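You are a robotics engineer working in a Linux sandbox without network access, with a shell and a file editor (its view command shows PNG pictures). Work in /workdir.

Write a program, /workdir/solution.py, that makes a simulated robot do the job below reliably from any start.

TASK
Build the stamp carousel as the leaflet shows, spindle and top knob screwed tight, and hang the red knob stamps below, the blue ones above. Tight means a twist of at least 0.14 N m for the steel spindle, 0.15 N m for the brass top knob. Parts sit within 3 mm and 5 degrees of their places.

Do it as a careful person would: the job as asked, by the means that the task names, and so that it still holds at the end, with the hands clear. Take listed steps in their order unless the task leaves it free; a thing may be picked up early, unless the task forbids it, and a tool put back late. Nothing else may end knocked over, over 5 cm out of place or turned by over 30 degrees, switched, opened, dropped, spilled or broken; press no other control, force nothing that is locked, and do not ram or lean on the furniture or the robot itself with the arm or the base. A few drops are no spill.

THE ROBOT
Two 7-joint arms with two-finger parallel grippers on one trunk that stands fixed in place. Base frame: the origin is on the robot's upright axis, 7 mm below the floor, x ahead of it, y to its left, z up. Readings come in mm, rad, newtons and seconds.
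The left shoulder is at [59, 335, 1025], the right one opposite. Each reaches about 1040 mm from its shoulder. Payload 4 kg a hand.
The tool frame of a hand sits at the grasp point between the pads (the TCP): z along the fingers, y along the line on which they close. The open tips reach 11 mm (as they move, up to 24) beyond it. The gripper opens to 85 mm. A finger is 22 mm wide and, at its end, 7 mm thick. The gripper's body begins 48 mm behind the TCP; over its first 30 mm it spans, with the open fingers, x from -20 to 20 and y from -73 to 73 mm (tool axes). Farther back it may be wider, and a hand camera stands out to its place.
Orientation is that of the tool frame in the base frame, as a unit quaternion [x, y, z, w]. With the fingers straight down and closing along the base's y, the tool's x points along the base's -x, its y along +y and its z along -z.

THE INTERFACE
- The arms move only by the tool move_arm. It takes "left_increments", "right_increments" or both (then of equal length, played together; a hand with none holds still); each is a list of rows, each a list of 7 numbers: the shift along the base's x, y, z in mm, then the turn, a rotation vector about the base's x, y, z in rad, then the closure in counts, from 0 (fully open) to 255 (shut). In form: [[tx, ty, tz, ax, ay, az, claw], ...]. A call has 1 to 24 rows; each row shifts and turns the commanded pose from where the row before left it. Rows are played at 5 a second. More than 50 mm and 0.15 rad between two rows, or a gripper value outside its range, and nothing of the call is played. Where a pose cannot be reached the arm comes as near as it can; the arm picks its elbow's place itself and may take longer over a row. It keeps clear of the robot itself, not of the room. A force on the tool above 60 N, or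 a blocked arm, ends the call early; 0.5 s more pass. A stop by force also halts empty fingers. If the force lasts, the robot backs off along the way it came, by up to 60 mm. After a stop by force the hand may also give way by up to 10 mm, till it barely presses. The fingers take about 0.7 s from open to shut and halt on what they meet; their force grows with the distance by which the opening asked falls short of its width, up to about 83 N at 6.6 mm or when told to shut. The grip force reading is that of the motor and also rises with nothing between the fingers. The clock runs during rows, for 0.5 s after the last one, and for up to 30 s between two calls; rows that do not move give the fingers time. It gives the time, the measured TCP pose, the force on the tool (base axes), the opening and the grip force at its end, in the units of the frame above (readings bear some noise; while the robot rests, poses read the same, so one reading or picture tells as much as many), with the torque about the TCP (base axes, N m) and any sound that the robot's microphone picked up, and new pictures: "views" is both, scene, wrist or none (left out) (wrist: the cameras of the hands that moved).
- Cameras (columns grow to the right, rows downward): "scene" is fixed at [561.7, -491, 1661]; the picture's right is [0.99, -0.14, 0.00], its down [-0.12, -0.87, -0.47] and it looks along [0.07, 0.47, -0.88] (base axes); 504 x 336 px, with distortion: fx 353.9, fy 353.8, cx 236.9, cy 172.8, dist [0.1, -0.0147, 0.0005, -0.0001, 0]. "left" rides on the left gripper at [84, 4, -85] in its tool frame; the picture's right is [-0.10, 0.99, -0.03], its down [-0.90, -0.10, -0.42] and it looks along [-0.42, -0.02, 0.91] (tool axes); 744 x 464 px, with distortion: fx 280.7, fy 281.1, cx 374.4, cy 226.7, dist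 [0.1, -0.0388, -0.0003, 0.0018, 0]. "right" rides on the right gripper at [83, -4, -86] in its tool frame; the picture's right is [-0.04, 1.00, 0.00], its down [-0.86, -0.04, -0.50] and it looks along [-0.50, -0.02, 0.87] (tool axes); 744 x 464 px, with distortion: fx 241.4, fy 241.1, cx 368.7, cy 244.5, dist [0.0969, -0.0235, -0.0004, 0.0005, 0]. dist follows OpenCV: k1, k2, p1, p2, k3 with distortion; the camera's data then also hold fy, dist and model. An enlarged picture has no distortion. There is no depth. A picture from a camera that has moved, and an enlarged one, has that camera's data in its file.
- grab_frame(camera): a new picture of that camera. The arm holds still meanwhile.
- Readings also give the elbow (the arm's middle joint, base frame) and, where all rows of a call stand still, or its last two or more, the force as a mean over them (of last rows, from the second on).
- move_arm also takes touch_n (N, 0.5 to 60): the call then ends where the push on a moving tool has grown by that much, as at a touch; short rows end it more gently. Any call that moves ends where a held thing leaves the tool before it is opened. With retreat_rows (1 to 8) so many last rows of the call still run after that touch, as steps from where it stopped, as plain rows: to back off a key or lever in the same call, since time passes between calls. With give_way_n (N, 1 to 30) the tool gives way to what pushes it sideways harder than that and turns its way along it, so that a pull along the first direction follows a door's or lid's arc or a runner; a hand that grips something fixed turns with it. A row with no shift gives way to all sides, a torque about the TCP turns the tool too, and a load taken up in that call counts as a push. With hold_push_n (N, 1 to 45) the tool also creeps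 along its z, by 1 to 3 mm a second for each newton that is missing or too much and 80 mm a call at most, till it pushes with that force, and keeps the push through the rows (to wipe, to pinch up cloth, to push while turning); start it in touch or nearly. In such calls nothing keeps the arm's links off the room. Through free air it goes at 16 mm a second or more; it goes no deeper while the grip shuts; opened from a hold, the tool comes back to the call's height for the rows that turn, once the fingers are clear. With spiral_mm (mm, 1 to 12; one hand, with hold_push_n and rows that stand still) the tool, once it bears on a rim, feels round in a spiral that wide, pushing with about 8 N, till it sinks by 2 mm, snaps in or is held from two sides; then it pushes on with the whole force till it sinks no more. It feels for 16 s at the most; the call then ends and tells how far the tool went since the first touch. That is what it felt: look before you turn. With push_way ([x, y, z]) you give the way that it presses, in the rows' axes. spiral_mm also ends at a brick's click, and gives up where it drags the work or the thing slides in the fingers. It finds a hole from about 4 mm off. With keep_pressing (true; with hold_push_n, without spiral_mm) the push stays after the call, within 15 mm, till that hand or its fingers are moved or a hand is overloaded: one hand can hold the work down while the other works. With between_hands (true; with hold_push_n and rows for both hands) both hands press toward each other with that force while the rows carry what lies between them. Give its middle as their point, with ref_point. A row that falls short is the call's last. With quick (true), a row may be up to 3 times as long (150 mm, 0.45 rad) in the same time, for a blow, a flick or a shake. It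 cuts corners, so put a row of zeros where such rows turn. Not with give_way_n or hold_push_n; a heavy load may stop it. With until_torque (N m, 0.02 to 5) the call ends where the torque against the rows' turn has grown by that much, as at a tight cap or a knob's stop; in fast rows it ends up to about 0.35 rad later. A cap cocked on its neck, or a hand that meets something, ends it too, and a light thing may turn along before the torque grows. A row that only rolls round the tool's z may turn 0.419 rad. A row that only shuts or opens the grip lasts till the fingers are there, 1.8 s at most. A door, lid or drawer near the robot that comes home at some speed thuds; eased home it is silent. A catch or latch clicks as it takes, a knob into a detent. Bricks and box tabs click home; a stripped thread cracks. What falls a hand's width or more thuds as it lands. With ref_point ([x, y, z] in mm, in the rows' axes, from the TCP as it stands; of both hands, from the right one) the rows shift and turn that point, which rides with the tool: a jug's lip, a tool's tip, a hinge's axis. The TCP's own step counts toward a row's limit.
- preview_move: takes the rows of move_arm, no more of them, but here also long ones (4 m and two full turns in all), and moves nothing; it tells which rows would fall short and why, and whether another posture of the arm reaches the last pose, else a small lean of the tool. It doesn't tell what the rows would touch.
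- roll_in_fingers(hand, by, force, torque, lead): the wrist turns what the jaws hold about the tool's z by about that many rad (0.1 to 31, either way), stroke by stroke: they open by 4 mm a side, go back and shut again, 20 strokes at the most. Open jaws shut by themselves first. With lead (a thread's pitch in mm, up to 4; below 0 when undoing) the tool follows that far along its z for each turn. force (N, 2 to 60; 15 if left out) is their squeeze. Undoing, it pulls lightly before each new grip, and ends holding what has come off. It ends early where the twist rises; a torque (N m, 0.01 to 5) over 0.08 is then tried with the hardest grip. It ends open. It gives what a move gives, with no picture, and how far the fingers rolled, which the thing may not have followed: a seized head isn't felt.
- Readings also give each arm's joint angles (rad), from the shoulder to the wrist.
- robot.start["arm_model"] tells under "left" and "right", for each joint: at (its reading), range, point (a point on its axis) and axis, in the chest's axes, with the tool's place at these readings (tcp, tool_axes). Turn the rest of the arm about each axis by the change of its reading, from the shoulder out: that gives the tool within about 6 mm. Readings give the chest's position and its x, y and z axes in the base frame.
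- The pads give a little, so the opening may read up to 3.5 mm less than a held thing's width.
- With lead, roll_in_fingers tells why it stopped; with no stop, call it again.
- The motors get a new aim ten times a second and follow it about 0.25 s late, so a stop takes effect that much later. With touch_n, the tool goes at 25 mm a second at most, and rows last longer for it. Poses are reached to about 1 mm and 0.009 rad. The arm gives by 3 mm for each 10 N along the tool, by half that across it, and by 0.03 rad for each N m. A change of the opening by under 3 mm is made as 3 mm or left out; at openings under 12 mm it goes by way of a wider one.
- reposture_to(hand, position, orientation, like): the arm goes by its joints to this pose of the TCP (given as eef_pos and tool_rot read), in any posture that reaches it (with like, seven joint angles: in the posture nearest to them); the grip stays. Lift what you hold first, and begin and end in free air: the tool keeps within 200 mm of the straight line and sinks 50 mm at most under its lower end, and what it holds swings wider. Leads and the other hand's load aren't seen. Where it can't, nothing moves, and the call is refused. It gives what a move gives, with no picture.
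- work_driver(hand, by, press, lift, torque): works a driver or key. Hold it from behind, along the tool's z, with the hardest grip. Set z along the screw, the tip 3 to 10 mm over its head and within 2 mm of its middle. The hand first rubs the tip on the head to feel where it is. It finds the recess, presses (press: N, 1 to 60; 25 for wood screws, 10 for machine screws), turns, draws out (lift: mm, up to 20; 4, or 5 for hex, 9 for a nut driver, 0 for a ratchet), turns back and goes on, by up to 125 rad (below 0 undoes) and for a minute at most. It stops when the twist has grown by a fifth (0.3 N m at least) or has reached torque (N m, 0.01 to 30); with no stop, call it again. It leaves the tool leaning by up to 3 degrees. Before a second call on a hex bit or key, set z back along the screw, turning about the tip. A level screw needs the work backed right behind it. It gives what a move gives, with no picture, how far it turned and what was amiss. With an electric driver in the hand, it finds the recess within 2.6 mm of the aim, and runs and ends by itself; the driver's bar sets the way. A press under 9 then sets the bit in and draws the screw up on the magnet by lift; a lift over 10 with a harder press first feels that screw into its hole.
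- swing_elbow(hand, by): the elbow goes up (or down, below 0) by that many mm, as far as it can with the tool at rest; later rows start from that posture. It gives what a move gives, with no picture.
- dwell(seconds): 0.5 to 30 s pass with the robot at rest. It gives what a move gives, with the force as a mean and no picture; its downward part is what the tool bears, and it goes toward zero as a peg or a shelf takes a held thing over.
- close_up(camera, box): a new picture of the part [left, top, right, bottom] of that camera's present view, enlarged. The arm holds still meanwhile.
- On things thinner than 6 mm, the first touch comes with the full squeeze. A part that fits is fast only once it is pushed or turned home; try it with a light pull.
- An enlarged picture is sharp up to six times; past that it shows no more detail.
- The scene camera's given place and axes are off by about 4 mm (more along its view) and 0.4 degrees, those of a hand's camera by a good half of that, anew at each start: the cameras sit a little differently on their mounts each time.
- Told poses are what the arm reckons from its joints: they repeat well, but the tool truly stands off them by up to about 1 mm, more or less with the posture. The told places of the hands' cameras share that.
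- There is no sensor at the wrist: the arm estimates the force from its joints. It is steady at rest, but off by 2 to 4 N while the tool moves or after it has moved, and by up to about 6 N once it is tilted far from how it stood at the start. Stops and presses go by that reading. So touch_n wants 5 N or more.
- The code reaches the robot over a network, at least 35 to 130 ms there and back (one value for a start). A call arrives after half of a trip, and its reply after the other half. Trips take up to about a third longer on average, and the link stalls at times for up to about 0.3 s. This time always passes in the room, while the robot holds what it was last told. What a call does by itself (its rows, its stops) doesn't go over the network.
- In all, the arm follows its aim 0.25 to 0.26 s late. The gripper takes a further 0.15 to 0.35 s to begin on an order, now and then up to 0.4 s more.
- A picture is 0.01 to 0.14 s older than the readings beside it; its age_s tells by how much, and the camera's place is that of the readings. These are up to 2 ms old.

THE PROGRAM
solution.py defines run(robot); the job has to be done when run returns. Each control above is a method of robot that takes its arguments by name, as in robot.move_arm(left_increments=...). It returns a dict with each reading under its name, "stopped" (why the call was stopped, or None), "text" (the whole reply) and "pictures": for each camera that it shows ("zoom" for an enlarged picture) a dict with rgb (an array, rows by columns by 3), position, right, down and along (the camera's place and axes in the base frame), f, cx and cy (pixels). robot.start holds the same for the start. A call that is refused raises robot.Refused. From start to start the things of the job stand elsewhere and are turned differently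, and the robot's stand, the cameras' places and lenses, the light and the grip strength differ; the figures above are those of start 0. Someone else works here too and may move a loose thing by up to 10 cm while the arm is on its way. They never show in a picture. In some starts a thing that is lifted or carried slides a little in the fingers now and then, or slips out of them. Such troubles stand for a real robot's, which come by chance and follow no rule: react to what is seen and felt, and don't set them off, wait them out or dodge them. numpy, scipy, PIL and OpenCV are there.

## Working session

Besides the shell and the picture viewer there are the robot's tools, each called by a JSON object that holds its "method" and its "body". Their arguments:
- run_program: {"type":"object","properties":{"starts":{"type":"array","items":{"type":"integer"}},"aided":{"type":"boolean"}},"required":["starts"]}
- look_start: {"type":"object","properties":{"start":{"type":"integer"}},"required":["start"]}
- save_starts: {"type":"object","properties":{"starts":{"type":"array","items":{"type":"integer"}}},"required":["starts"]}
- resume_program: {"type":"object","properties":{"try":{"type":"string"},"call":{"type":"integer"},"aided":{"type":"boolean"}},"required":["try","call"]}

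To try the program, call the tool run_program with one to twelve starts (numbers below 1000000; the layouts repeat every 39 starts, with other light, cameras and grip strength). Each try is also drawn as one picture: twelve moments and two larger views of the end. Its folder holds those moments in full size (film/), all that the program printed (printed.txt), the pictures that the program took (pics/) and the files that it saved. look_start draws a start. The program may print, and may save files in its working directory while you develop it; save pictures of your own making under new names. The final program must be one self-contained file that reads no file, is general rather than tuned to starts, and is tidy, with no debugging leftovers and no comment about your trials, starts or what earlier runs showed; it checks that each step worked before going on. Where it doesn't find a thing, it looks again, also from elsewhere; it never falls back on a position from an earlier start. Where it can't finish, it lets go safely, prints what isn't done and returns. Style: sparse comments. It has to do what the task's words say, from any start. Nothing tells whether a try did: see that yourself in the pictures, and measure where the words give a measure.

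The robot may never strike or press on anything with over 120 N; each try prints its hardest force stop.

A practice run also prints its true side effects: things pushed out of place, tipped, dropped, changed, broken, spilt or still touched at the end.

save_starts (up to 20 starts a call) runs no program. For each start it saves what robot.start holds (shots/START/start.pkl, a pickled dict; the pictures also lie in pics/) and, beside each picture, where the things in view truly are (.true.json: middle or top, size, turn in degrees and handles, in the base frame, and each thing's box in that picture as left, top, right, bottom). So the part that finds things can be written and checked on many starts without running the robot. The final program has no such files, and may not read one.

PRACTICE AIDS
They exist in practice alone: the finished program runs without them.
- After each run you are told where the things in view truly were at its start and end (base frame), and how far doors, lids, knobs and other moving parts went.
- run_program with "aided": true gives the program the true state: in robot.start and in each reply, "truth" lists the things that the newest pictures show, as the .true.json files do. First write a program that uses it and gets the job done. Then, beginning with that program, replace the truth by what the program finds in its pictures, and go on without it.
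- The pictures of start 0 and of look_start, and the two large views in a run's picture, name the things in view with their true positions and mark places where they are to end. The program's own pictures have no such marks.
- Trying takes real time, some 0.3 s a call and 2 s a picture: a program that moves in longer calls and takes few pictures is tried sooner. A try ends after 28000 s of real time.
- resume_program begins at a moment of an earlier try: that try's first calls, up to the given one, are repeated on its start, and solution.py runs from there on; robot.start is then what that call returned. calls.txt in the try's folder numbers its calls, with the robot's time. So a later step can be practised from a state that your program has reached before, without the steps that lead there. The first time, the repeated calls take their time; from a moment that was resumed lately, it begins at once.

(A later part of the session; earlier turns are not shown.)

```bash
cd /workdir && cat dev/src/70_job.py
```

```text
# ---------------------------------------------------------------- the job

SEAT = {SPINDLE: 24, BRASS_TUBE: 42, LARGE_WHEEL: 94, BLACK_TUBE: 118, SMALL_WHEEL: 180, KNOB: 205}
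TWIST = {SPINDLE: 0.2, KNOB: 0.21}
SLANTS = {SPINDLE: [0], KNOB: [0], BRASS_TUBE: [0.4, 0.46], LARGE_WHEEL: [0.4, 0.46]}
DETOUR = 8.0
ANY_SLANT = [0, 0.2, -0.2, 0.4, -0.4, 0.6]
SURVEY = [(500, 110, 1.57, 0), (580, 80, 3.14, 0.3), (400, 90, 3.14, 0.22), (580, 320, 3.14, 0.3),
          (490, 330, 4.6, 0)]


class Job:
    def __init__(self, robot):
        self.link = Link(robot)
        self.arms = [Arm(self.link, side) for side in ("left", "right")]
        self.bench = Bench()
        self.built, self.hung, self.short = {}, {}, {}
        self.failures, self.dice = 0, np.random.default_rng(0)

    def whim(self):
        """Noise on the planner's costs, so that a second attempt differs from the first."""
        return 0.5 * self.failures * self.dice.random()

    def other(self, arm):
        return self.arms[arm is self.arms[0]]

    @property
    def carousel(self):
        return [self.bench.foot, *self.built.values(), *self.hung.values()]

    def loose(self, shape=None):
        taken = self.carousel + [arm.held for arm in self.arms]
        return [part for part in self.bench.parts if shape in (None, part.shape) and part not in taken]

    def from_axis(self, points):
        return norm((points - self.bench.foot.pose.p)[..., :2]) / self.bench.scale

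    def blockers(self, shape, way):
        """The loose parts that a part of this shape would brush on its way."""
        course = np.linspace(way[0].p, way[-1].p, 8)

        def blocks(part):
            tall = part.skin()[part.skin()[:, 2] > course[:, 2].min() - 3]
            return (norm((tall[:, None] - course)[..., :2]) < shape.radius * part.scale + 5).any()
        return list(filter(blocks, self.loose()))

    # ------------------------------------------------------------ moving

    def travel(self, arm, goal):
        path = Planner(self, arm, arm.held).route(goal)
        if not arm.can_follow(path):
            raise OutOfReach("the way is out of reach")
        arm.follow(path + [goal] * 2)

    def park(self, arm):
        """Takes a hand aside, to where its camera watches the carousel."""
        foot = self.bench.foot
        if arm.perch is None:
            x, y, z = foot.pose.p
            position = np.array([np.clip(x - 50, 430, 520), arm.sign * max(arm.sign * y + 370, 370), z + 300])
            arm.perch = arm.viewpoint(position, foot.pose.p + box([-60, 60], [-60, 60], [20, 150, 280]))
        if norm(arm.aim.p - arm.perch.p) > 1:
            self.travel(arm, arm.perch)
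            arm.unwind()

    def call_in(self, arm):
        self.park(self.other(arm))
        return arm

    # ------------------------------------------------------------ looking

    def overview(self, offset=0.0):
        """Pictures of the whole table from both hands, and of their open pads."""
        views, pad_views = [], []
        for arm in self.arms:
            if self.bench.parts:
                self.park(arm)
            else:
                arm.shift(max(0.0, 1050 - arm.aim.p[2]) * UP)
                arm.sweep_to(tool_pose([460, arm.sign * 420, 1060], np.pi))
        for arm in self.arms:
            aside = arm.aim
            for x, y, yaw, lean in SURVEY:
                arm.claw = arm.counts(NARROW if lean else WIDE)
                arm.sweep_to(tool_pose([x - abs(offset) / 2, arm.sign * (y + offset), 1040], arm.sign * yaw, -lean * Y))
                views.append(arm.look())
                if not lean and not self.bench.parts:
                    pad_views.append(arm.look(arm.pose.to_world(box([-16, 16], [-58, 58], [-20, 18]))))
            arm.claw = arm.counts(NARROW)
            arm.sweep_to(aside)
            arm.unwind()
        return views, pad_views

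    def survey(self):
        bench = self.bench
        bench.parts = []
        views, pad_views = self.overview(20.0 * self.failures)
        for arm in self.arms:
            arm.mount = np.zeros(6)
            fit([(Pads(view), view) for view in pad_views if view.arm is arm],
                {arm: spread([1.8, 1.8, 4], 0, arm.bracket.R)}, (4, 2, 1, 0.8), jump=arm)
        for view in views:
            view.remount()
        bench.find_mat(views)
        bench.find_foot(views)
        bench.take_stock(views, [RED_STAMP, LARGE_WHEEL, SMALL_WHEEL])
        bench.calibrate(views, pad_views)
        bench.take_stock(views)
        bench.take_stock(views, upright=False)
        bench.calibrate(views, pad_views)
        bench.foot.pose = Pose(bench.foot.pose.p)
        NOTE("survey", bench.scale, bench.mat.p, bench.foot.pose.p, [a.mount[:3] for a in self.arms], [k.name for k in KIT if bench.missing(k)])  # DEV

    def look_again(self):
        """Checks all loose parts from new places and searches for those that are not where they were."""
        bench = self.bench
        views, _ = self.overview(self.dice.uniform(-20, 60))
        for part in self.loose():
            if rating(settle(part, views, spread(2, 0.03), bench.parts), views) < LIKELY + 0.05:
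                bench.parts.remove(part)
        self.check_stamps(views, bench.parts, self.hung)
        bench.take_stock(views)
        bench.take_stock(views, upright=False)
        NOTE("again", [k.name for k in KIT if bench.missing(k)])  # DEV

    def look_around(self, spot, half):
        """Pictures of a place from three sides."""
        arm = self.call_in(self.arms[int(spot[1] < 0)])
        region = spot + box([-half, half], [-half, half], [-25, 25])
        arm.claw = arm.counts(NARROW)
        views = []
        for aside in ([-70, -110], [-10, 0], [-70, 110]):
            x, y = spot[:2] + aside
            position = np.array([np.clip(x, 330, 620), y, self.bench.mat.p[2] + 280])
            self.travel(arm, arm.viewpoint(position, region))
            views.append(arm.look(region))
        return views

    def inspect(self, part):
        """Makes sure how a part lies that does not plainly stand upright."""
        bench = self.bench
        views = self.look_around(part.middle, part.shape.span + 15)
        bench.parts.remove(part)
        rated, found = bench.identify(part, views, thorough=True)
        NOTE("inspect", part.shape.name, rated, found.middle, found.pose.tilt / DEG); SNAP("inspect", views, [found])  # DEV
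        if rated < LIKELY:
            raise Trouble(f"the {part.shape.name} is not where it was")
        found.inspected = True
        bench.parts.append(found)

    def find_moved(self, part):
        """Searches round the place from which a part has gone."""
        bench = self.bench
        views = self.look_around(part.middle, 140)
        bench.parts.remove(part)
        spots = part.middle + square(100, 50)
        if not bench.search(part.shape, views, 1, spots, [0 * UP]):
            bench.search(part.shape, views, 1, spots, fallen(part.shape))

    def stock(self, shape):
        """The loose parts of a shape, each well enough known to be picked up."""
        for _ in range(2):
            if not self.loose(shape):
                self.look_again()
        if not self.loose(shape):
            raise GiveUp(f"no {shape.name} was found")
        for part in self.loose(shape):
            afloat = abs(part.pose.p[2] - self.bench.ground(part.pose.p))
            if not part.inspected and (part.pose.tilt > 4 * DEG or afloat > 3 or part.quality < 0.55):
                self.inspect(part)
        return self.loose(shape)

    def watch(self, arm, points):
        """Pictures from both hands, placed by the carousel that they show, and what may hide things in them."""
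        foot = self.bench.foot
        points = np.vstack([points, *(part.skin() for part in self.carousel)])
        points = (points[:, None] + box([-6, 6], [-6, 6], [-6, 6])).reshape(-1, 3)
        views = [hand.look(points) for hand in (arm, self.other(arm))]
        others = self.bench.parts + [views[0].hand]
        core = [foot, *self.built.values()]
        wheels = {part: spread(0.2, [0.005, 0.005, 0.03]) for part in core if part.shape.slots}
        for view in views:
            fit([(part, view) for part in core], {view: spread([1.5, 1.5, 0.8], 0, view.tool.R.T)}, (3, 1.5), others,
                jump=view)
        for part in wheels:
            find_slots(part, views, others)
        fit(list(itertools.product(core, views)), {**wheels, **{view: spread(0.6, 0.0005) for view in views}},
            (2, 1.2, 0.8), others)
        if max(part.quality for part in [foot, *wheels]) < 0.4:
            raise Trouble("the carousel is not where it was")
        drift = views[0].tool.R @ views[0].error[:3]
        for part in self.carousel:
            part.pose = part.pose.shifted(-drift)
        for view in views:
            view.error[:3] -= drift @ view.tool.R
            view.remount()
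        for (wheel, slot), part in self.hung.items():
            part.pose = hanging(wheel, slot, self.short.get((wheel, slot), 0.0))
        NOTE("  watch", drift, views[1].error[:3], [round(p.quality, 2) for p in core])  # DEV
        return views, others

    def sight(self, arm):
        """Measures how the held part and the carousel stand to each other."""
        part = arm.held
        part.pose = arm.pose @ arm.hold
        views, others = self.watch(arm, part.skin())
        tool = views[0].tool
        expected = part.pose = tool @ arm.hold
        band, rest = part.at(part.shape.grip[0]), [other for other in others if other is not part]

        def reading(pose, doubt):
            slack = spread([doubt, 0.5, 1.5 * doubt], [0.01, 0.03 * doubt, 0.02], tool.R)
            found = settle(part.placed(pose), views, slack, rest, 2 + doubt)
            return found.quality, found.pose
        readings = [reading(expected, 1)]
        if readings[0][0] < 0.65:
            swung = [expected.turned(angle * tool.R[:, 1], band).shifted(-sunk * UP)
                     for angle in np.arange(-16, 17) * 2.5 / max(part.shape.span, 35) for sunk in (0, 3, 6)]
            swung.sort(key=lambda pose: -support(part.placed(pose), views, rest))
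            readings += [reading(expected, 3)] + [reading(pose, 2) for pose in swung[:2]]
        part.quality, part.pose = best_first(readings)[0]
        NOTE("  sight", part.quality, (tool.inverse() @ part.pose).p - arm.hold.p, part.pose.tilt / DEG); SNAP("sight", views, self.carousel + [part], others)  # DEV
        if part.quality < 0.4:
            self.feel_grip(arm)
            raise Trouble(f"the {part.shape.name} is not seen well in the hand")
        arm.hold = tool.inverse() @ part.pose

    def feel_grip(self, arm):
        part = arm.held
        arm.grip(part.width - part.shape.grip[2] - 3.5)
        if arm.width < part.width - part.shape.grip[2] - 2:
            raise Slipped(f"the {part.shape.name} is no longer in the hand")
        arm.grip(part.width - part.shape.grip[2])

    # ------------------------------------------------------------ handling

    def seize(self, arm, part, slant):
        self.call_in(arm)
        arm.claw = arm.counts(opening(part))
        planner = Planner(self, arm, part, opening(part))
        _, poses = planner.grasp(slant)
        if not poses:
            raise Trouble(f"there is no room to grasp the {part.shape.name}")
        grasp = poses[-1]
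        back = part.pose.axis if part.pose.tilt < 0.6 else -grasp.axis
        self.travel(arm, grasp.shifted((part.shape.height - part.shape.grip[0] + 36) * back))
        before = part.at(part.shape.grip[0])
        view = arm.look(part.middle + (part.skin() - part.middle) * 1.3)
        found = settle(part.placed(part.pose), [view], spread([2, 2, 0.4], [0.01, 0.01, 0.03]),
                       [other for other in self.bench.parts if other is not part])
        moved = found.at(part.shape.grip[0]) - before
        NOTE("pick", part.shape.name, arm.side, slant, before, moved, found.quality); SNAP("pick", [view], [found])  # DEV
        if found.quality < 0.45 or norm(moved) > 5:
            if part in self.loose():
                self.find_moved(part)
            raise Trouble(f"the {part.shape.name} is not where it was")
        part.pose = found.pose
        if arm.go(grasp.shifted(moved), 5, touch_n=9):
            arm.shift(50 * back)
            part.inspected, part.quality = False, 0
            raise Trouble(f"the fingers met something beside the {part.shape.name}")
        arm.grip(part.width - part.shape.grip[2])
        if not -4 < arm.width - part.width < 2.5:
            self.let_go(arm, part, 50 * back)
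            part.inspected, part.quality = False, 0
            raise Trouble(f"the fingers did not close on the {part.shape.name}")
        hold = arm.pose.inverse() @ part.pose
        arm.held, arm.hold = part, hold.shifted(-Y * arm.pose.to_local(part.at(part.shape.grip[0]))[1])

    def pick(self, arm, part, slant):
        self.seize(arm, part, slant)
        lifted = arm.aim.shifted(14 * UP)
        outward = unit((part.middle - self.bench.foot.pose.p) * [1, 1, 0])
        overhung = max(0.0, 90 - self.from_axis(part.skin()).min()) * (LARGE_WHEEL in self.built)
        arm.follow(line(arm.aim, lifted.shifted(overhung * outward), 5) + [lifted.shifted(overhung * outward + 16 * UP)])

    def let_go(self, arm, part, away):
        if arm.held:
            part.pose = arm.pose @ arm.hold
        arm.held = arm.hold = None
        arm.grip(part.width + 10)
        arm.shift(away, 15)

    def put_down(self, arm, then=None):
        """Stands the held part on a bare spot of the mat where the arm named next can take it from above."""
        bench, part = self.bench, arm.held
        planner = Planner(self, arm, part, opening(part))
        bench.parts.remove(part)
        room = np.minimum(bench.room(bench.bare), self.from_axis(bench.bare) - 115)
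        bench.parts.append(part)

        def drawback(i):
            above = tool_pose(bench.bare[i] + 120 * UP, np.pi)
            return (4 * (then or arm).strain(above) + max(0, 90 - room[i]) / 20
                    + norm(bench.bare[i] - arm.aim.p) / 300)
        spots = bench.bare[sorted(np.flatnonzero(room > part.shape.radius + 15), key=drawback)[:24:3]]
        upside_down = arm.hold.axis[2] > 0.3
        ways = fallen(part.shape)[:24:2] if upside_down else [0 * UP]
        plans = [planner.placing(arm.hold, [bench.resting(part.shape, spot, way).pose]) for spot in spots for way in ways]
        _, poses = min(((cost + 0.02 * i, poses) for i, (cost, poses) in enumerate(plans)), key=lambda plan: plan[0],
                       default=(NEVER, None))
        if not poses:
            raise Trouble(f"there is no room to put the {part.shape.name} down")
        goal = poses[0] @ arm.hold
        self.travel(arm, poses[0].shifted(25 * UP))
        part.pose = arm.pose @ arm.hold
        view = arm.look(part.middle + (part.skin() - part.middle) * 1.4)
        if settle(part, [view], spread([1.5, 0.3, 1.5], [0.01, 0.08, 0.01], view.tool.R), reach=4).quality > LIKELY:
< truncated lines 309-311 >
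...m, goal.shifted(8 * UP), 5, touch_n=8)
        self.lower(arm, 16)
        self.let_go(arm, part, 45 * UP if part.shape is SPINDLE else -45 * arm.aim.axis)
        part.inspected, part.quality = False, 0

    def carry(self, arm, goal, step=40.0, **options):
        """Takes the held part straight to a pose, without turning it about its own axis."""
        now = arm.pose @ arm.hold
        return arm.go(arm.aim.turned(swing(now.axis, goal.axis), now.p).shifted(goal.p - now.p), step, **options)

    def lower(self, arm, depth):
        """Lowers the held part until it rests on something, and eases off."""
        if arm.shift(-depth * UP, 1.2, touch_n=6):
            arm.shift(0.3 * UP)
            return True
        return False

    def align(self, arm, goal, tolerance):
        """Brings the held part to the pose that goal() names on the carousel, by sight."""
        for _ in range(4):
            self.sight(arm)
            part = arm.held
            error = max(norm((part.at(z) - goal().p)[:2]) for z in (0, min(part.shape.height, 50)))
            self.carry(arm, goal(), 10)
            if error < tolerance:
                return
        raise Trouble(f"the {arm.held.shape.name} could not be lined up")

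    def fetch(self, shape, ways):
        """Picks up a part with the hand that can best take it along one of the ways; returns hand and way."""
        for arm in self.arms:
            if arm.held:
                planner = Planner(self, arm, arm.held, arm.held.width + 10)
                costs = [planner.placing(arm.hold, way)[0] + NEVER * len(self.blockers(shape, way)) for way in ways]
                if arm.held.shape is shape and min(costs) < 10 and self.failures % 3:
                    return arm, int(np.argmin(costs))
                self.put_down(arm)
        for _ in range(5):
            parts = self.stock(shape)
            blockers = [set(self.blockers(shape, way)) for way in ways]
            grips = list(itertools.product(self.arms, SLANTS.get(shape, ANY_SLANT)))
            taking = np.array([[Planner(self, arm, part, opening(part)).grasp(slant)[0] if part.pose.tilt < 0.6
                                else NEVER for arm, slant in grips] for part in parts])
            placing = np.array([[Planner(self, arm, parts[0], parts[0].width + 10).placing(
                grip_on(parts[0], slant).inverse(), way)[0] + 2 * abs(slant) for arm, slant in grips] for way in ways])
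            direct = taking[:, None] + placing
            costs = np.minimum(direct.min(2), placing.min(1) + DETOUR)
            costs += DETOUR * np.array([[len(others - {part}) for others in blockers] for part in parts])
            i, j = min(zip(*linear_sum_assignment(costs)), key=lambda pair: costs[pair])
            NOTE("fetch", shape.name, taking[i].min(), placing[j].min(), costs[i, j])  # DEV
            if placing[j].min() >= NEVER:
                raise OutOfReach(f"the place of the {shape.name} is out of reach")
            if blockers[j] - {parts[i]}:
                self.move_over((blockers[j] - {parts[i]}).pop())
            elif direct[i, j].min() > placing[j].min() + DETOUR:
                self.move_over(parts[i], grips[placing[j].argmin()][0])
            else:
                arm, slant = grips[direct[i, j].argmin()]
                self.pick(arm, parts[i], slant)
                return arm, j
        raise Trouble(f"no good grasp on the {shape.name} was found")

    def move_over(self, part, then=None):
        """Stands up a part that has fallen, takes one out of the way or brings one into better reach."""
        slants = ANY_SLANT
        if part.pose.tilt > 0.6:
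            if part.shape in (BRASS_TUBE, BLACK_TUBE) and part.pose.axis @ (part.middle - [420, 0, part.middle[2]]) > 0:
                part.pose = part.pose.turned(np.pi * part.pose.R[:, 0], part.middle)
            slants = [side * (part.pose.tilt - lean) for side in (1, -1) for lean in (0.5, 0.65, 0.8, 0.95)]
        arm, slant = min(itertools.product(self.arms, slants),
                         key=lambda grip: Planner(self, grip[0], part, opening(part)).grasp(grip[1])[0]
                         + 2 * abs(grip[1] - 0.1))
        self.pick(arm, part, slant)
        self.put_down(arm, then)

    def bring(self, arm, way, yaws=YAWS):
        _, poses = Planner(self, arm, arm.held, arm.held.width + 10).placing(arm.hold, way, yaws)
        if not poses:
            raise OutOfReach(f"the {arm.held.shape.name} cannot be placed as it is held")
        self.travel(arm, poses[0])

    # ------------------------------------------------------------ the spindle and what goes on it

    def on_axis(self, height):
        return Pose(self.bench.foot.at(height))

    def wheel_yaws(self, shape):
        """The large wheel's slots face past the loose parts, and one slot of the small wheel is in line with one."""
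        if shape is SMALL_WHEEL:
            return bearing(self.built[LARGE_WHEEL].pose.R[:, 0]) + np.arange(20) * np.pi / 10
        yaws = np.arange(60) * 6 * DEG
        wheels = [Part(shape, self.on_axis(SEAT[shape]).turned(yaw * UP), self.bench.scale) for yaw in yaws[:12]]
        blocked = np.tile([sum(len(self.blockers(RED_STAMP, way_in(wheel, slot))) for slot in range(5))
                           for wheel in wheels], 5)
        blocked = 3 * blocked + np.roll(blocked, 1) + np.roll(blocked, -1)
        return yaws[blocked <= blocked.min() + 3 * self.failures]

    def make_room(self):
        for part in self.loose():
            if part.shape is not LARGE_WHEEL and self.from_axis(part.middle) < max(97, 84 + part.shape.radius):
                self.move_over(part)

    def mount(self, shape):
        """Puts a part on the foot's stud or on the spindle."""
        tip = 36 if shape is SPINDLE else 215
        way = [self.on_axis(tip + 16), self.on_axis(SEAT[shape])]
        arm, _ = self.fetch(shape, [way])
        part = arm.held
        try:
            self.bring(arm, way, self.wheel_yaws(shape) if shape.slots else YAWS)
            self.align(arm, lambda: self.on_axis(tip + 5), 0.7)
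            self.thread(arm, way)
        except Slipped as slip:
            print(slip)
        self.let_go(arm, part, 35 * (UP if arm.aim.tilt > 2.9 else -arm.aim.axis) * (shape not in TWIST))
        self.confirm(arm, part, 7 if shape in TWIST else 0)

    def thread(self, arm, way):
        shape = arm.held.shape

        def above(pose):
            return (arm.pose @ arm.hold).p[2] - pose.p[2]
        touched = self.lower(arm, 24)
        if not touched and above(way[1]) > 6:
            touched = arm.shift((5 - above(way[1])) * UP, 5, touch_n=10)
        if not touched:
            self.lower(arm, above(way[1]) + 4)
        NOTE("  lowered", above(way[1]), arm.reading("ft_force"))  # DEV
        if above(way[1]) > (8 if shape in TWIST else 3):
            self.sight(arm)
            if above(way[1]) > (8 if shape in TWIST else 3):
                arm.shift(-above(way[0]) * UP, 8)
                raise Trouble(f"the {shape.name} did not go on")

    def confirm(self, arm, part, proud=0.0):
        """Checks that a part sits in its place on the spindle, or at most so far above it."""
        self.built.pop(part.shape, None)
        seat = self.on_axis(SEAT[part.shape]).turned(bearing(part.pose.R[:, 0]) * UP)
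        part.pose = seat.shifted(0.8 * proud * UP)
        views, others = self.watch(arm, part.skin())
        part.pose.p[:2] = seat.p[:2] = self.bench.foot.pose.p[:2]
        if part.shape.slots:
            find_slots(part, views, others)
        settle(part, views, spread([0.4, 0.4, 2.5], [0.005, 0.005, 0.03]), others)
        NOTE("  confirm", part.shape.name, part.pose.p - seat.p, part.quality); SNAP("confirm", views, self.carousel + [part], others)  # DEV
        if part.quality < 0.38:
            self.bench.parts.remove(part)
            raise Slipped(f"the {part.shape.name} is not on the carousel")
        gap = part.pose.p[2] - self.on_axis(SEAT[part.shape]).p[2]
        part.pose = self.on_axis(SEAT[part.shape]).turned(bearing(part.pose.R[:, 0]) * UP)
        self.built[part.shape] = part
        return gap < proud + 2.7

    def tighten(self, shape):
        part = self.built[shape]
        grasp = part.pose @ grip_on(part, 0)
        arm = min(self.arms, key=lambda arm: norm(arm.aim.p - grasp.p))
        arm.go(tool_pose(grasp.p + UP, yaw_and_lean(arm.aim)[0]), 5)
        for _ in range(5):
            reply = self.link.call("roll_in_fingers", hand=arm.side, by=15, force=20, torque=TWIST[shape], lead=1.0)
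            arm.resume()
            NOTE("  roll", reply.get("fingers rolled"), reply.get("strokes"), arm.pose.p, arm.width, reply["stopped"])  # DEV
            if "torque asked" in (reply["stopped"] or ""):
                break
        else:
            raise Trouble(f"the {shape.name} did not come tight")
        arm.grip(part.width + 12)
        arm.shift((part.shape.height - part.shape.grip[0] + 30) * UP, 15)
        if not self.confirm(arm, part):
            raise Trouble(f"the {shape.name} is not screwed right down")

    # ------------------------------------------------------------ the stamps

    def hang(self, shape, wheel):
        slots = [slot for slot in range(wheel.shape.slots) if (wheel, slot) not in self.hung]
        arm, choice = self.fetch(shape, [way_in(wheel, slot) for slot in slots])
        part, slot = arm.held, slots[choice]
        rim = wheel.shape.radius - wheel.shape.place
        self.bring(arm, way_in(wheel, slot))
        self.sight(arm)
        self.carry(arm, way_in(wheel, slot)[0], 10)
        self.carry(arm, hanging(wheel, slot, rim + 8, 5), 5, touch_n=8)
        self.align(arm, lambda: hanging(wheel, slot, rim + 7, 4.5), 1.5)
        self.slide_in(arm, wheel, slot)

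    def slide_in(self, arm, wheel, slot):
        part = arm.held
        try:
            self.carry(arm, hanging(wheel, slot, -0.3, 4.5), 2.5, touch_n=6)
            self.sight(arm)
            short = norm((part.at(HEAD) - hanging(wheel, slot).p)[:2])
            NOTE("  slid", slot, short, arm.reading("ft_force"))  # DEV
            if short > 5:
                self.carry(arm, way_in(wheel, slot)[0], 5)
                raise Trouble(f"the {part.shape.name} did not slide into its slot")
            self.carry(arm, hanging(wheel, slot, -0.3, 0.3), 2, touch_n=7)
        except Slipped as slip:
            print(slip)
        self.let_go(arm, part, 35 * UP)
        self.hung[wheel, slot] = part
        self.check_stamps(*self.watch(arm, part.skin()), [(wheel, slot)])
        if (wheel, slot) not in self.hung:
            raise Slipped(f"the {part.shape.name} does not hang in its slot")

    def check_stamps(self, views, others, places):
        """Finds where in their slots the stamps hang, and forgets those that have gone."""
        for wheel, slot in list(places):
            part, place = self.hung[wheel, slot], hanging(wheel, slot)
            rest = [other for other in others if other is not part]
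            part.pose = max((hanging(wheel, slot, out) for out in range(0, 14, 2)),
                            key=lambda pose: support(part.placed(pose), views, rest))
            settle(part, views, spread([1.5, 0.7, 0.5], [0.01, 0.01, 0], place.R), rest)
            self.short[wheel, slot] = place.to_local(part.middle)[0]
            NOTE("    hung", slot, place.to_local(part.middle), part.pose.tilt / DEG, part.quality, part.evidence)  # DEV
            if part.evidence > 30 and part.quality < 0.36:
                del self.hung[wheel, slot]
                self.bench.parts.remove(part)
        SNAP("hung", views[:2], self.carousel, others)  # DEV

    def push_home(self, wheel, slot):
        """Takes hold of a stamp that hangs short of its slot's end and slides it in."""
        part = self.hung[wheel, slot]
        arm, slant = min(itertools.product(self.arms, ANY_SLANT),
                         key=lambda grip: Planner(self, grip[0], part, opening(part)).grasp(grip[1])[0] + abs(grip[1]))
        self.seize(arm, part, slant)
        del self.hung[wheel, slot]
        arm.shift(4 * UP, 2)
        self.slide_in(arm, wheel, slot)

    # ------------------------------------------------------------ the order of work

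    def recover(self, trouble):
        if isinstance(trouble, Slipped):
            for arm in self.arms:
                if arm.held:
                    self.bench.parts.remove(arm.held)
                    self.let_go(arm, arm.held, 30 * UP)
            self.look_again()

    def persist(self, step, *arguments):
        trouble = None
        for self.failures in range(7):
            try:
                self.recover(trouble)
                return step(*arguments)
            except Trouble as new:
                print(new)
                trouble = new
        raise trouble

    def fill(self, wheel, shape):
        """Hangs stamps until every slot of the wheel holds one at its end."""
        def next_stamp():
            places = [place for place in self.hung if place[0] is wheel]
            for place in places:
                if self.short[place] > 2.2:
                    return self.push_home(*place)
            return len(places) == wheel.shape.slots or self.hang(shape, wheel)
        for _ in range(3 * wheel.shape.slots):
            if self.persist(next_stamp):
                return
        raise Trouble(f"the {shape.name}s do not stay in their slots")

    def build(self):
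        self.persist(self.survey)
        for shape in SEAT:
            if shape is LARGE_WHEEL:
                self.persist(self.make_room)
            self.persist(self.mount, shape)
            if shape in TWIST:
                self.persist(self.tighten, shape)
            if shape is LARGE_WHEEL:
                self.fill(self.built[LARGE_WHEEL], RED_STAMP)
        self.fill(self.built[SMALL_WHEEL], BLUE_STAMP)
        for arm in self.arms:
            self.park(arm)
        self.check_stamps(*self.watch(self.arms[0], self.bench.foot.skin()), self.hung)


def way_in(wheel, slot):
    """A stamp's pose clear of the wheel's rim before a slot, and at that slot's end."""
    stamp_radius = (RED_STAMP if wheel.shape is LARGE_WHEEL else BLUE_STAMP).radius
    return [hanging(wheel, slot, wheel.shape.radius - wheel.shape.place + stamp_radius + 9, 5), hanging(wheel, slot)]


def hanging(wheel, slot, out=0.0, up=0.0):
    """The pose of a stamp in a wheel's slot, or so far out of it and above it."""
    angle = bearing(wheel.pose.R[:, 0]) + 2 * np.pi * slot / wheel.shape.slots
    offset = (wheel.shape.place + out) * heading(angle) + (PLATE - HEAD + up) * UP
    return Pose(wheel.pose.p + wheel.scale * offset, turn(angle * UP))


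def run(robot):
    job = Job(robot)
    try:
        job.build()
        print("The carousel is built and all stamps hang on it.")
    except (Trouble, GiveUp) as trouble:
        print(f"Not finished: {trouble}.")
```

```bash
cd /workdir && cat dev/src/20_view.py dev/src/30_fit.py dev/src/40_bench.py; sed -n 305,315p dev/src/70_job.py
```

```text
# ---------------------------------------------------------------- pictures

class View:
    """A picture from a hand's camera, placed by that arm's present estimate of the camera's mount."""

    def __init__(self, picture, arm):
        self.arm, self.rgb, self.gap = arm, picture["rgb"], arm.width
        self.size = self.rgb.shape[1::-1]
        self.focus = np.array([picture["f"], picture.get("fy", picture["f"])])
        self.middle = np.array([picture["cx"], picture["cy"]])
        self.dist = picture.get("dist", np.zeros(5))
        self.told = camera_pose(picture)
        self.tool = Pose(self.told.p - arm.pose.R @ arm.bracket.p, arm.pose.R)
        self.hand, self.error = Hand(self.tool, self.gap, arm.bracket), np.zeros(6)
        self.remount()

    def remount(self):
        shift, twist = (self.arm.mount + self.error).reshape(2, 3) @ self.tool.R.T
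        self.pose = self.told.turned(twist).shifted(shift)
        self.hand.pose = self.tool.shifted(self.tool.R @ self.error[:3])

    def moved_to(self, tool, hand=None):
        view = copy.copy(self)
        view.tool, view.told, view.hand = tool, tool @ self.arm.bracket, hand or copy.copy(self.hand)
        view.remount()
        return view

    def project(self, points):
        x, y, z = np.moveaxis(self.pose.to_local(points), -1, 0)
        x, y = x / np.maximum(z, 1.0), y / np.maximum(z, 1.0)
        k1, k2, p1, p2 = self.dist[:4]
        r2 = np.minimum(x * x + y * y, 3.2)
        gain = 1 + (k1 + k2 * r2) * r2 + 2 * np.clip(p1 * y + p2 * x, -0.01, 0.01)
        return np.stack([x * gain + p2 * r2, y * gain + p1 * r2], -1) * self.focus + self.middle

    def frames(self, points, margin=3):
        pixels = self.project(points)
        return ((pixels > margin) & (pixels < np.subtract(self.size, margin + 1))).all(-1)

    def shows(self, points, margin=3):
        shown = self.frames(points, margin)
        shown[shown] = ~self.hand.hides(points[shown], self.pose.p, count=10)
        return shown

    def normals(self, points, across):
        """The picture's directions across an outline, and how many pixels a millimetre makes there."""
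        pixels = self.project(points)
        along = unit(self.project(points + np.cross(across, unit(points - self.pose.p))) - pixels)
        normals = along[:, ::-1] * [1, -1]
        return normals, abs(dot(self.project(points + across) - pixels, normals))

    def slopes(self):
        return slopes(self.rgb)

    def cues(self):
        """Coarse maps for searching: edges in eight directions, then the hues."""
        shrink = min(1.0, 300 / self.focus[0])
        rgb = cv2.resize(self.rgb, None, fx=shrink, fy=shrink, interpolation=cv2.INTER_AREA)
        dx, dy = slopes(cv2.medianBlur(rgb, 3))
        maps = [firmness(contrast(dx, dy, way)) for way in heading(np.arange(8) * np.pi / 8).astype(np.float32)]
        maps = [cv2.GaussianBlur(image, (0, 0), 0.8) for image in maps]
        r, g, b = cv2.split(cv2.GaussianBlur(rgb, (0, 0), 1).astype(np.float32) + 8)
        for value, weak, strong in [(1 - g / r, 0.35, 0.55), (1 - r / g, 0.08, 0.2), (1 - g / b, 0.12, 0.3),
                                    (1 - b / g, 0.3, 0.5), (np.maximum(r, g) + 4 * abs(g - b), 120, 70),
                                    (np.minimum(r, b), 80, 130)]:
            maps.append(np.clip((value - weak) / (strong - weak), 0, 1))
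        return np.array(maps), shrink


def camera_pose(picture):
    axes = np.column_stack([picture[key] for key in ("right", "down", "along")])
    return Pose(picture["position"], Rotation.from_matrix(axes).as_matrix())


def slopes(rgb):
    tones = cv2.GaussianBlur(np.sqrt(rgb.astype(np.float32) + 12), (0, 0), 0.7)
    return [cv2.Sobel(tones, cv2.CV_32F, dx, 1 - dx, scale=1 / 8) for dx in (1, 0)]


def contrast(dx, dy, normal):
    c, s = normal[..., :1], normal[..., 1:2]
    return np.maximum(norm(dx * c + dy * s) - norm(dy * c - dx * s), 0)


def firmness(strength):
    return strength ** 2 / (strength ** 2 + 0.3 ** 2)


def sample(image, pixels):
    pixels = pixels.astype(np.float32)
    return cv2.remap(image, pixels[..., 0], pixels[..., 1], cv2.INTER_LINEAR, borderMode=cv2.BORDER_REPLICATE)


# ---------------------------------------------------------------- fitting outlines

SIZE = "the common size of all parts"
LIKELY, SURE = 0.47, 0.6


def spread(shift, twist, axes=np.eye(3)):
    """How far a pose may be off, as a matrix that scales six unit errors."""
    return np.kron(np.eye(2), axes) * np.r_[np.ones(3) * shift, np.ones(3) * twist]


class Trace:
    """The contrast across a body's outline in one view, up to reach mm from it."""

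    def __init__(self, body, view, reach, others):
        self.body, self.view = body, view
        self.points, self.across = body.seen(view, others)
        if len(self.points):
            normals, zoom = view.normals(self.points, self.across)
            self.grain = 1 / np.median(zoom)
            self.reach, self.step = max(reach, 2.5 * self.grain), 0.6 * self.grain
            self.half = int(self.reach / self.step) + 1
            self.offsets = self.step * np.arange(-self.half, self.half + 1)
            pixels = view.project(self.points[:, None] + self.offsets[:, None] * self.across[:, None])
            self.strength = contrast(*(sample(image, pixels) for image in view.slopes), normals[:, None])

    def lever(self, thing):
        """How a small move of the thing shifts each point across the outline."""
        if thing is self.body:
            return np.hstack([self.across, np.cross(self.points - thing.middle, self.across)])
        if thing is self.view or thing is self.view.arm:
            axes = self.view.tool.R
            return -np.hstack([self.across @ axes, np.cross(self.points - self.view.pose.p, self.across) @ axes])
        if thing is SIZE and isinstance(self.body, Part):
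            return dot(self.across, self.points - self.body.pose.p)[:, None]
        return np.zeros((len(self.points), 1 if thing is SIZE else 6))

    def votes(self, shifts):
        index = np.clip(np.rint(shifts / self.step).astype(int) + self.half + 1, 0, 2 * self.half + 2)
        table = gaussian_filter1d(firmness(self.strength / 2), self.reach / self.step / 12, axis=1)
        return np.take_along_axis(np.pad(table, ((0, 0), (1, 1))), index, 1).sum(0)

    def matches(self):
        """For each point the offset of the likeliest edge and the trust in it."""
        before, here, after = self.strength[:, :-2], self.strength[:, 1:-1], self.strength[:, 2:]
        peak = (here > before) & (here >= after)
        offsets = self.offsets[1:-1] + peak * self.step * (after - before) / (4 * here - 2 * before - 2 * after + 1e-9)
        near = peak * np.exp(-2.5 * (offsets / self.reach) ** 2)
        best = np.arange(len(here)), (near * here / (here + 1.0)).argmax(1)
        return offsets[best], (near * firmness(here))[best]


def nudge(thing, by, bodies):
    if thing is SIZE:
        for part in bodies:
            if isinstance(part, Part):
                part.scale *= 1 + by[0]
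    elif isinstance(thing, Part):
        thing.pose = thing.pose.turned(by[3:], thing.middle).shifted(by[:3])
    elif isinstance(thing, View):
        thing.error = thing.error + by
    else:
        thing.mount = thing.mount + by


def fit(pairs, slack, reaches=(3, 2, 1.2, 0.8, 0.8), others=(), jump=None):
    """Moves the things in slack until the outlines of the (body, view) pairs lie on the pictures' edges.

    The thing named as jump is first tried at many places, to get past nearer wrong edges.
    """
    bodies = list(dict.fromkeys(body for body, _ in pairs))
    moved = {thing: np.zeros(len(scales)) for thing, scales in slack.items()}

    def trace(reach):
        for _, view in pairs:
            view.remount()
        return [t for t in (Trace(*pair, reach, others) for pair in pairs) if len(t.points)]

    def move(thing, by):
        moved[thing] += by
        nudge(thing, slack[thing] @ by, bodies)

    if jump is not None:
        tries = np.random.default_rng(0).normal(size=(6, 3000)) * np.linspace(0, 1.5, 3000) ** 0.5
        votes = sum(t.votes(t.lever(jump) @ slack[jump] @ tries) for t in trace(2 * reaches[0]))
        move(jump, tries[:, np.argmax(votes * (1 - 0.008 * dot(tries.T, tries.T)))])
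    for reach in reaches:
        traces = trace(reach)
        if not traces:
            break
        levers = np.vstack([np.hstack([t.lever(thing) @ slack[thing] for thing in slack]) for t in traces])
        offsets, trust = np.hstack([t.matches() for t in traces])
        noise = np.hstack([np.full(len(t.points), np.hypot(0.5 * t.grain, 0.2)) for t in traces])
        prior, step = np.hstack(list(moved.values())), np.zeros(levers.shape[1])
        for tolerance in (reach + noise, reach / 3 + noise, noise, noise):
            weights = trust / (2 * noise) ** 2 / (1 + ((offsets - levers @ step) / tolerance) ** 2)
            weighted = levers.T * weights
            step = np.linalg.solve(weighted @ levers + np.eye(len(step)), weighted @ offsets - prior)
        for thing, by in zip(slack, np.split(step, np.cumsum([len(scales) for scales in slack.values()]))):
            move(thing, by)
    traces = trace(1.2)
    for body in bodies:
        trust = np.hstack([[0.0] * 5] + [t.matches()[1] for t in traces if t.body is body])
        body.quality, body.evidence = trust.mean(), len(trust) - 5


def settle(part, views, slack, others=(), reach=3.0):
    fit([(part, view) for view in views], {part: slack}, (reach, reach / 2, 1.0, 0.8), others, jump=part)
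    return part


def likeness(part, views, shifts=np.zeros((1, 3)), edges=56):
    """How well the views bear out the part's outline and hue at each of the shifts."""
    total, weight = np.zeros(len(shifts)), 0.0
    for view in views:
        if not view.frames(np.array([part.pose.p, part.top]), -10).any():
            continue
        points, across = part.outline(view.pose.p, rough=True)
        some = np.linspace(0, len(points) - 1, edges).astype(int)
        points, across = points[some], across[some]
        layers = np.rint(bearing(view.normals(points, across)[0]) * 8 / np.pi).astype(int) % 8
        if part.shape.hue:
            ring = heading(np.arange(18.0))
            patch = part.at(part.shape.grip[0]) + 5 * ring @ view.pose.R.T
            if part.shape.slots:
                patch = part.at(PLATE) + 0.5 * part.shape.radius * ring
            points, layers = np.vstack([points, patch]), np.r_[layers, [part.shape.hue] * len(patch)]
        shown = view.shows(points)
        maps, shrink = view.cues
        pixels = ((view.project(points[shown] + shifts[:, None]) + 0.5) * shrink).astype(int)
        inside = np.clip(pixels, 0, np.subtract(maps.shape[:0:-1], 1))
        found = maps[layers[shown], inside[..., 1], inside[..., 0]] * (pixels == inside).all(-1)
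        total += found.sum(1) / len(points)
        weight += shown.mean()
    return total / (weight + 0.4)


def rating(part, views):
    """Of a part that has just been fitted: over SURE where it is plainly there."""
    if part.shape.hue and likeness(part, views, edges=0)[0] < 0.25:
        return 0.0
    return (part.quality + likeness(part, views)[0]) / 2


def support(part, views, others):
    traces = [Trace(part, view, 2, others) for view in views]
    return sum(t.matches()[1].sum() for t in traces if len(t.points))


def find_slots(wheel, views, others):
    poses = [wheel.pose.turned(a * wheel.pose.axis)
             for a in wrap(np.arange(0, 2 * np.pi / wheel.shape.slots, 0.04), 2 * np.pi / wheel.shape.slots)]
    others = [other for other in others if other is not wheel]
    wheel.pose = max(poses, key=lambda pose: support(wheel.placed(pose), views, others))


# ---------------------------------------------------------------- what lies on the table

KIT = {LARGE_WHEEL: 1, SMALL_WHEEL: 1, RED_STAMP: 5, BLUE_STAMP: 4, SPINDLE: 1, KNOB: 1,
       BLACK_TUBE: 1, BRASS_TUBE: 1}
MAT = 7.7


def square(half, step):
    line = np.arange(-half, half + step / 2, step)
    return box(line, line, [0])


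def ground_plan(views, layer, points):
    """A hue's map on the points, one row for each view, NaN where that view does not show them."""
    rows = []
    for view in views:
        maps, shrink = view.cues
        pixels = np.clip(view.project(points) * shrink, 0, np.subtract(maps.shape[:0:-1], 1)).round().astype(int)
        rows.append(np.where(view.shows(points), maps[layer, pixels[:, 1], pixels[:, 0]], np.nan))
    return np.ma.masked_invalid(rows)


def leaning(shape):
    return np.arctan(MAT / 1.4 / shape.radius) * heading(np.arange(8) * np.pi / 4)


def fallen(shape):
    """The attitudes in which a part that has fallen comes to rest, as turn vectors."""
    if shape.slots:
        return np.vstack([np.pi * X, (np.pi - np.arctan(19 / (shape.radius - 13))) * heading(np.arange(12) * np.pi / 6)])
    lying = (72 if shape is KNOB else 90) * DEG * heading(np.arange(24) * np.pi / 12)
    return np.vstack([lying, np.pi * X]) if shape is KNOB else lying


class Bench:
    """The mat and the parts, as last seen."""

    def __init__(self):
        self.parts, self.scale = [], 0.96

    def find_mat(self, views, level=None):
        area = box(np.arange(120, 960, 4), np.arange(-640, 640, 4), [0])
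        if level is None:
            level = min(range(700, 800, 4), key=lambda z: ground_plan(views, GREEN, area[::23] + z * UP).var(0).sum())
        green = ground_plan(views, GREEN, area + level * UP).mean(0).filled(0).reshape(-1, 320)
        self.bare = area[cv2.erode(green, np.ones((11, 11))).ravel() > 0.6][::29] + level * UP
        green = cv2.morphologyEx(np.uint8(green > 0.6), cv2.MORPH_OPEN, np.ones((5, 5)))
        count, labels, stats, _ = cv2.connectedComponentsWithStats(green)
        if count < 2 or stats[1:, -1].max() < 4000:
            raise Trouble("the mat was not found")
        cells = area[labels.ravel() == 1 + stats[1:, -1].argmax(), :2]
        middle, size, angle = cv2.minAreaRect(cells.astype(np.float32))
        yaw = wrap((angle + 90 * (size[0] > size[1])) * DEG, np.pi)
        self.mat, self.half = Pose([*middle, level], turn(yaw * UP)), np.sort(size) / 2

    def off_mat(self, points):
        return (abs(self.mat.to_local(points)[..., :2]) - self.half).max(-1)

    def ground(self, points):
        return self.mat.p[2] - MAT * self.scale * np.clip(0.5 + self.off_mat(points) / 10, 0, 1)

    def resting(self, shape, spot, attitude):
        part = Part(shape, Pose(spot, turn(attitude)), self.scale)
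        low = part.skin()[:, 2].min()
        return part.placed(part.pose.shifted([*(spot - part.middle)[:2], self.ground(spot) - low]))

    def room(self, spots):
        """The distance from spots on the table to the nearest known part."""
        room = np.full(len(spots), 1000.0)
        for part in self.parts:
            for height in stations(part.shape.height, 20) * part.shape.height:
                room = np.minimum(room, norm((spots - part.at(height))[:, :2]) - part.shape.radius * part.scale)
        return room

    def cloud(self, without):
        return np.vstack([part.skin() for part in self.parts if part is not without])

    def headroom(self, points):
        """How far the points are above the table and before the leaflet that leans behind the mat."""
        x, _, z = self.mat.to_local(points).T
        before = (self.half[0] + 40 - x) * np.sin(60 * DEG) + z * np.cos(60 * DEG)
        return np.minimum(points[:, 2] - self.ground(points), np.where(z > 30, before, np.inf))

    def best_near(self, shape, views, spot, attitude, half):
        part = self.resting(shape, spot, attitude)
        shifts = square(half, 2.5)
        shifts[:, 2] = self.ground(spot + shifts) - self.ground(spot)
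        scores = likeness(part, views, shifts) * (self.room(spot + shifts) > 4)
        return scores.max(), part.placed(part.pose.shifted(shifts[scores.argmax()]))

    def examine(self, part, views):
        """Fits a part and rates it."""
        settle(part, views, spread(2, [0.05, 0.05, 0]), self.parts, 4)
        if part.shape.slots:
            find_slots(part, views, self.parts)
        settle(part, views, spread(1.5, 0.03), self.parts)
        return rating(part, views) - 0.01 * part.pose.tilt, part

    def identify(self, part, views, thorough=False):
        """The best reading of what stands about where the part is."""
        readings = [self.examine(part, views)]
        if thorough or readings[0][0] < SURE or readings[0][1].pose.tilt > 4 * DEG:
            ways = [*fallen(part.shape)]
            if abs(self.off_mat(part.middle)) < part.shape.radius + 15 and part.shape.radius > 15:
                ways += [*leaning(part.shape)]
            guesses = best_first(self.best_near(part.shape, views, part.middle, way, 20) for way in ways)
            readings += [self.examine(guess, views) for _, guess in guesses[:3]]
        return best_first(readings)[0]

    def search(self, shape, views, count, spots, ways):
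        """Adds up to so many parts of a shape that stand on the tiles round the spots."""
        guesses = best_first(self.best_near(shape, views, spot, way, 25) for spot in spots for way in ways)
        tried, readings, found = [], [], []
        for score, guess in guesses:
            if score < 0.25 or len(tried) > count + 3 or sum(rated > SURE for rated, _ in readings) >= count:
                break
            if all(norm(guess.middle - spot) > 20 for spot in tried + [part.middle for _, part in readings]):
                tried.append(guess.middle)
                readings.append(self.identify(guess, views))
                TRACE(shape.name, score, *readings[-1])  # DEV
        for rated, part in best_first(readings):
            if rated > LIKELY and len(found) < count and self.room(part.middle[None])[0] > 4:
                found.append(part)
                self.parts.append(part)
        return found

    def missing(self, shape):
        return KIT[shape] - sum(part.shape is shape for part in self.parts)

    def tiles(self, margin):
        xs, ys = (np.arange(-half, half + 25, 50) for half in self.half + margin)
        return self.mat.to_world(box(xs, ys, [0]))

    def find_foot(self, views):
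        _, foot = best_first(self.best_near(FOOT, views, spot, 0 * UP, 25) for spot in self.tiles(-50))[0]
        slack = {foot: spread(3, 0), SIZE: np.array([[0.03]])}
        fit([(foot, view) for view in views], slack, (8, 5, 3, 2))
        if foot.quality < 0.4:
            raise Trouble("the foot was not found")
        self.foot, self.scale, self.parts = foot, foot.scale, [foot]
        self.find_mat(views, foot.pose.p[2])

    def take_stock(self, views, shapes=KIT, upright=True):
        for shape in filter(self.missing, shapes):
            self.search(shape, views, self.missing(shape), self.tiles(100), [0 * UP] if upright else fallen(shape)[::2])

    def calibrate(self, views, pad_views):
        """Fits parts, size and camera mounts together."""
        slack = {SIZE: np.array([[0.02]]), **{part: spread(3, 0.03) for part in self.parts}}
        for view in views:
            slack.update({view: spread(0.4, 0.0007), view.arm: spread(1, 0.005)})
        pairs = [(Pads(view), view) for view in pad_views] + list(itertools.product(self.parts, views))
        fit(pairs, slack, (4, 3, 2, 1.5), self.parts)
        self.scale = self.foot.scale
        standing = [part for part in self.parts if self.off_mat(part.middle) < -8 and part.pose.tilt < 3 * DEG]
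        self.mat.p[2] = np.median([part.pose.p[2] for part in standing])


def best_first(rated):
    return sorted(rated, key=lambda pair: -pair[0])


        self.travel(arm, poses[0].shifted(25 * UP))
        part.pose = arm.pose @ arm.hold
        view = arm.look(part.middle + (part.skin() - part.middle) * 1.4)
        if settle(part, [view], spread([1.5, 0.3, 1.5], [0.01, 0.08, 0.01], view.tool.R), reach=4).quality > LIKELY:
            arm.hold = view.tool.inverse() @ part.pose
        NOTE("put down", part.shape.name, goal.p, part.quality); SNAP("down", [view], [part])  # DEV
        self.carry(arm, goal.shifted(8 * UP), 5, touch_n=8)
        self.lower(arm, 16)
        self.let_go(arm, part, 45 * UP if part.shape is SPINDLE else -45 * arm.aim.axis)
        part.inspected, part.quality = False, 0
```

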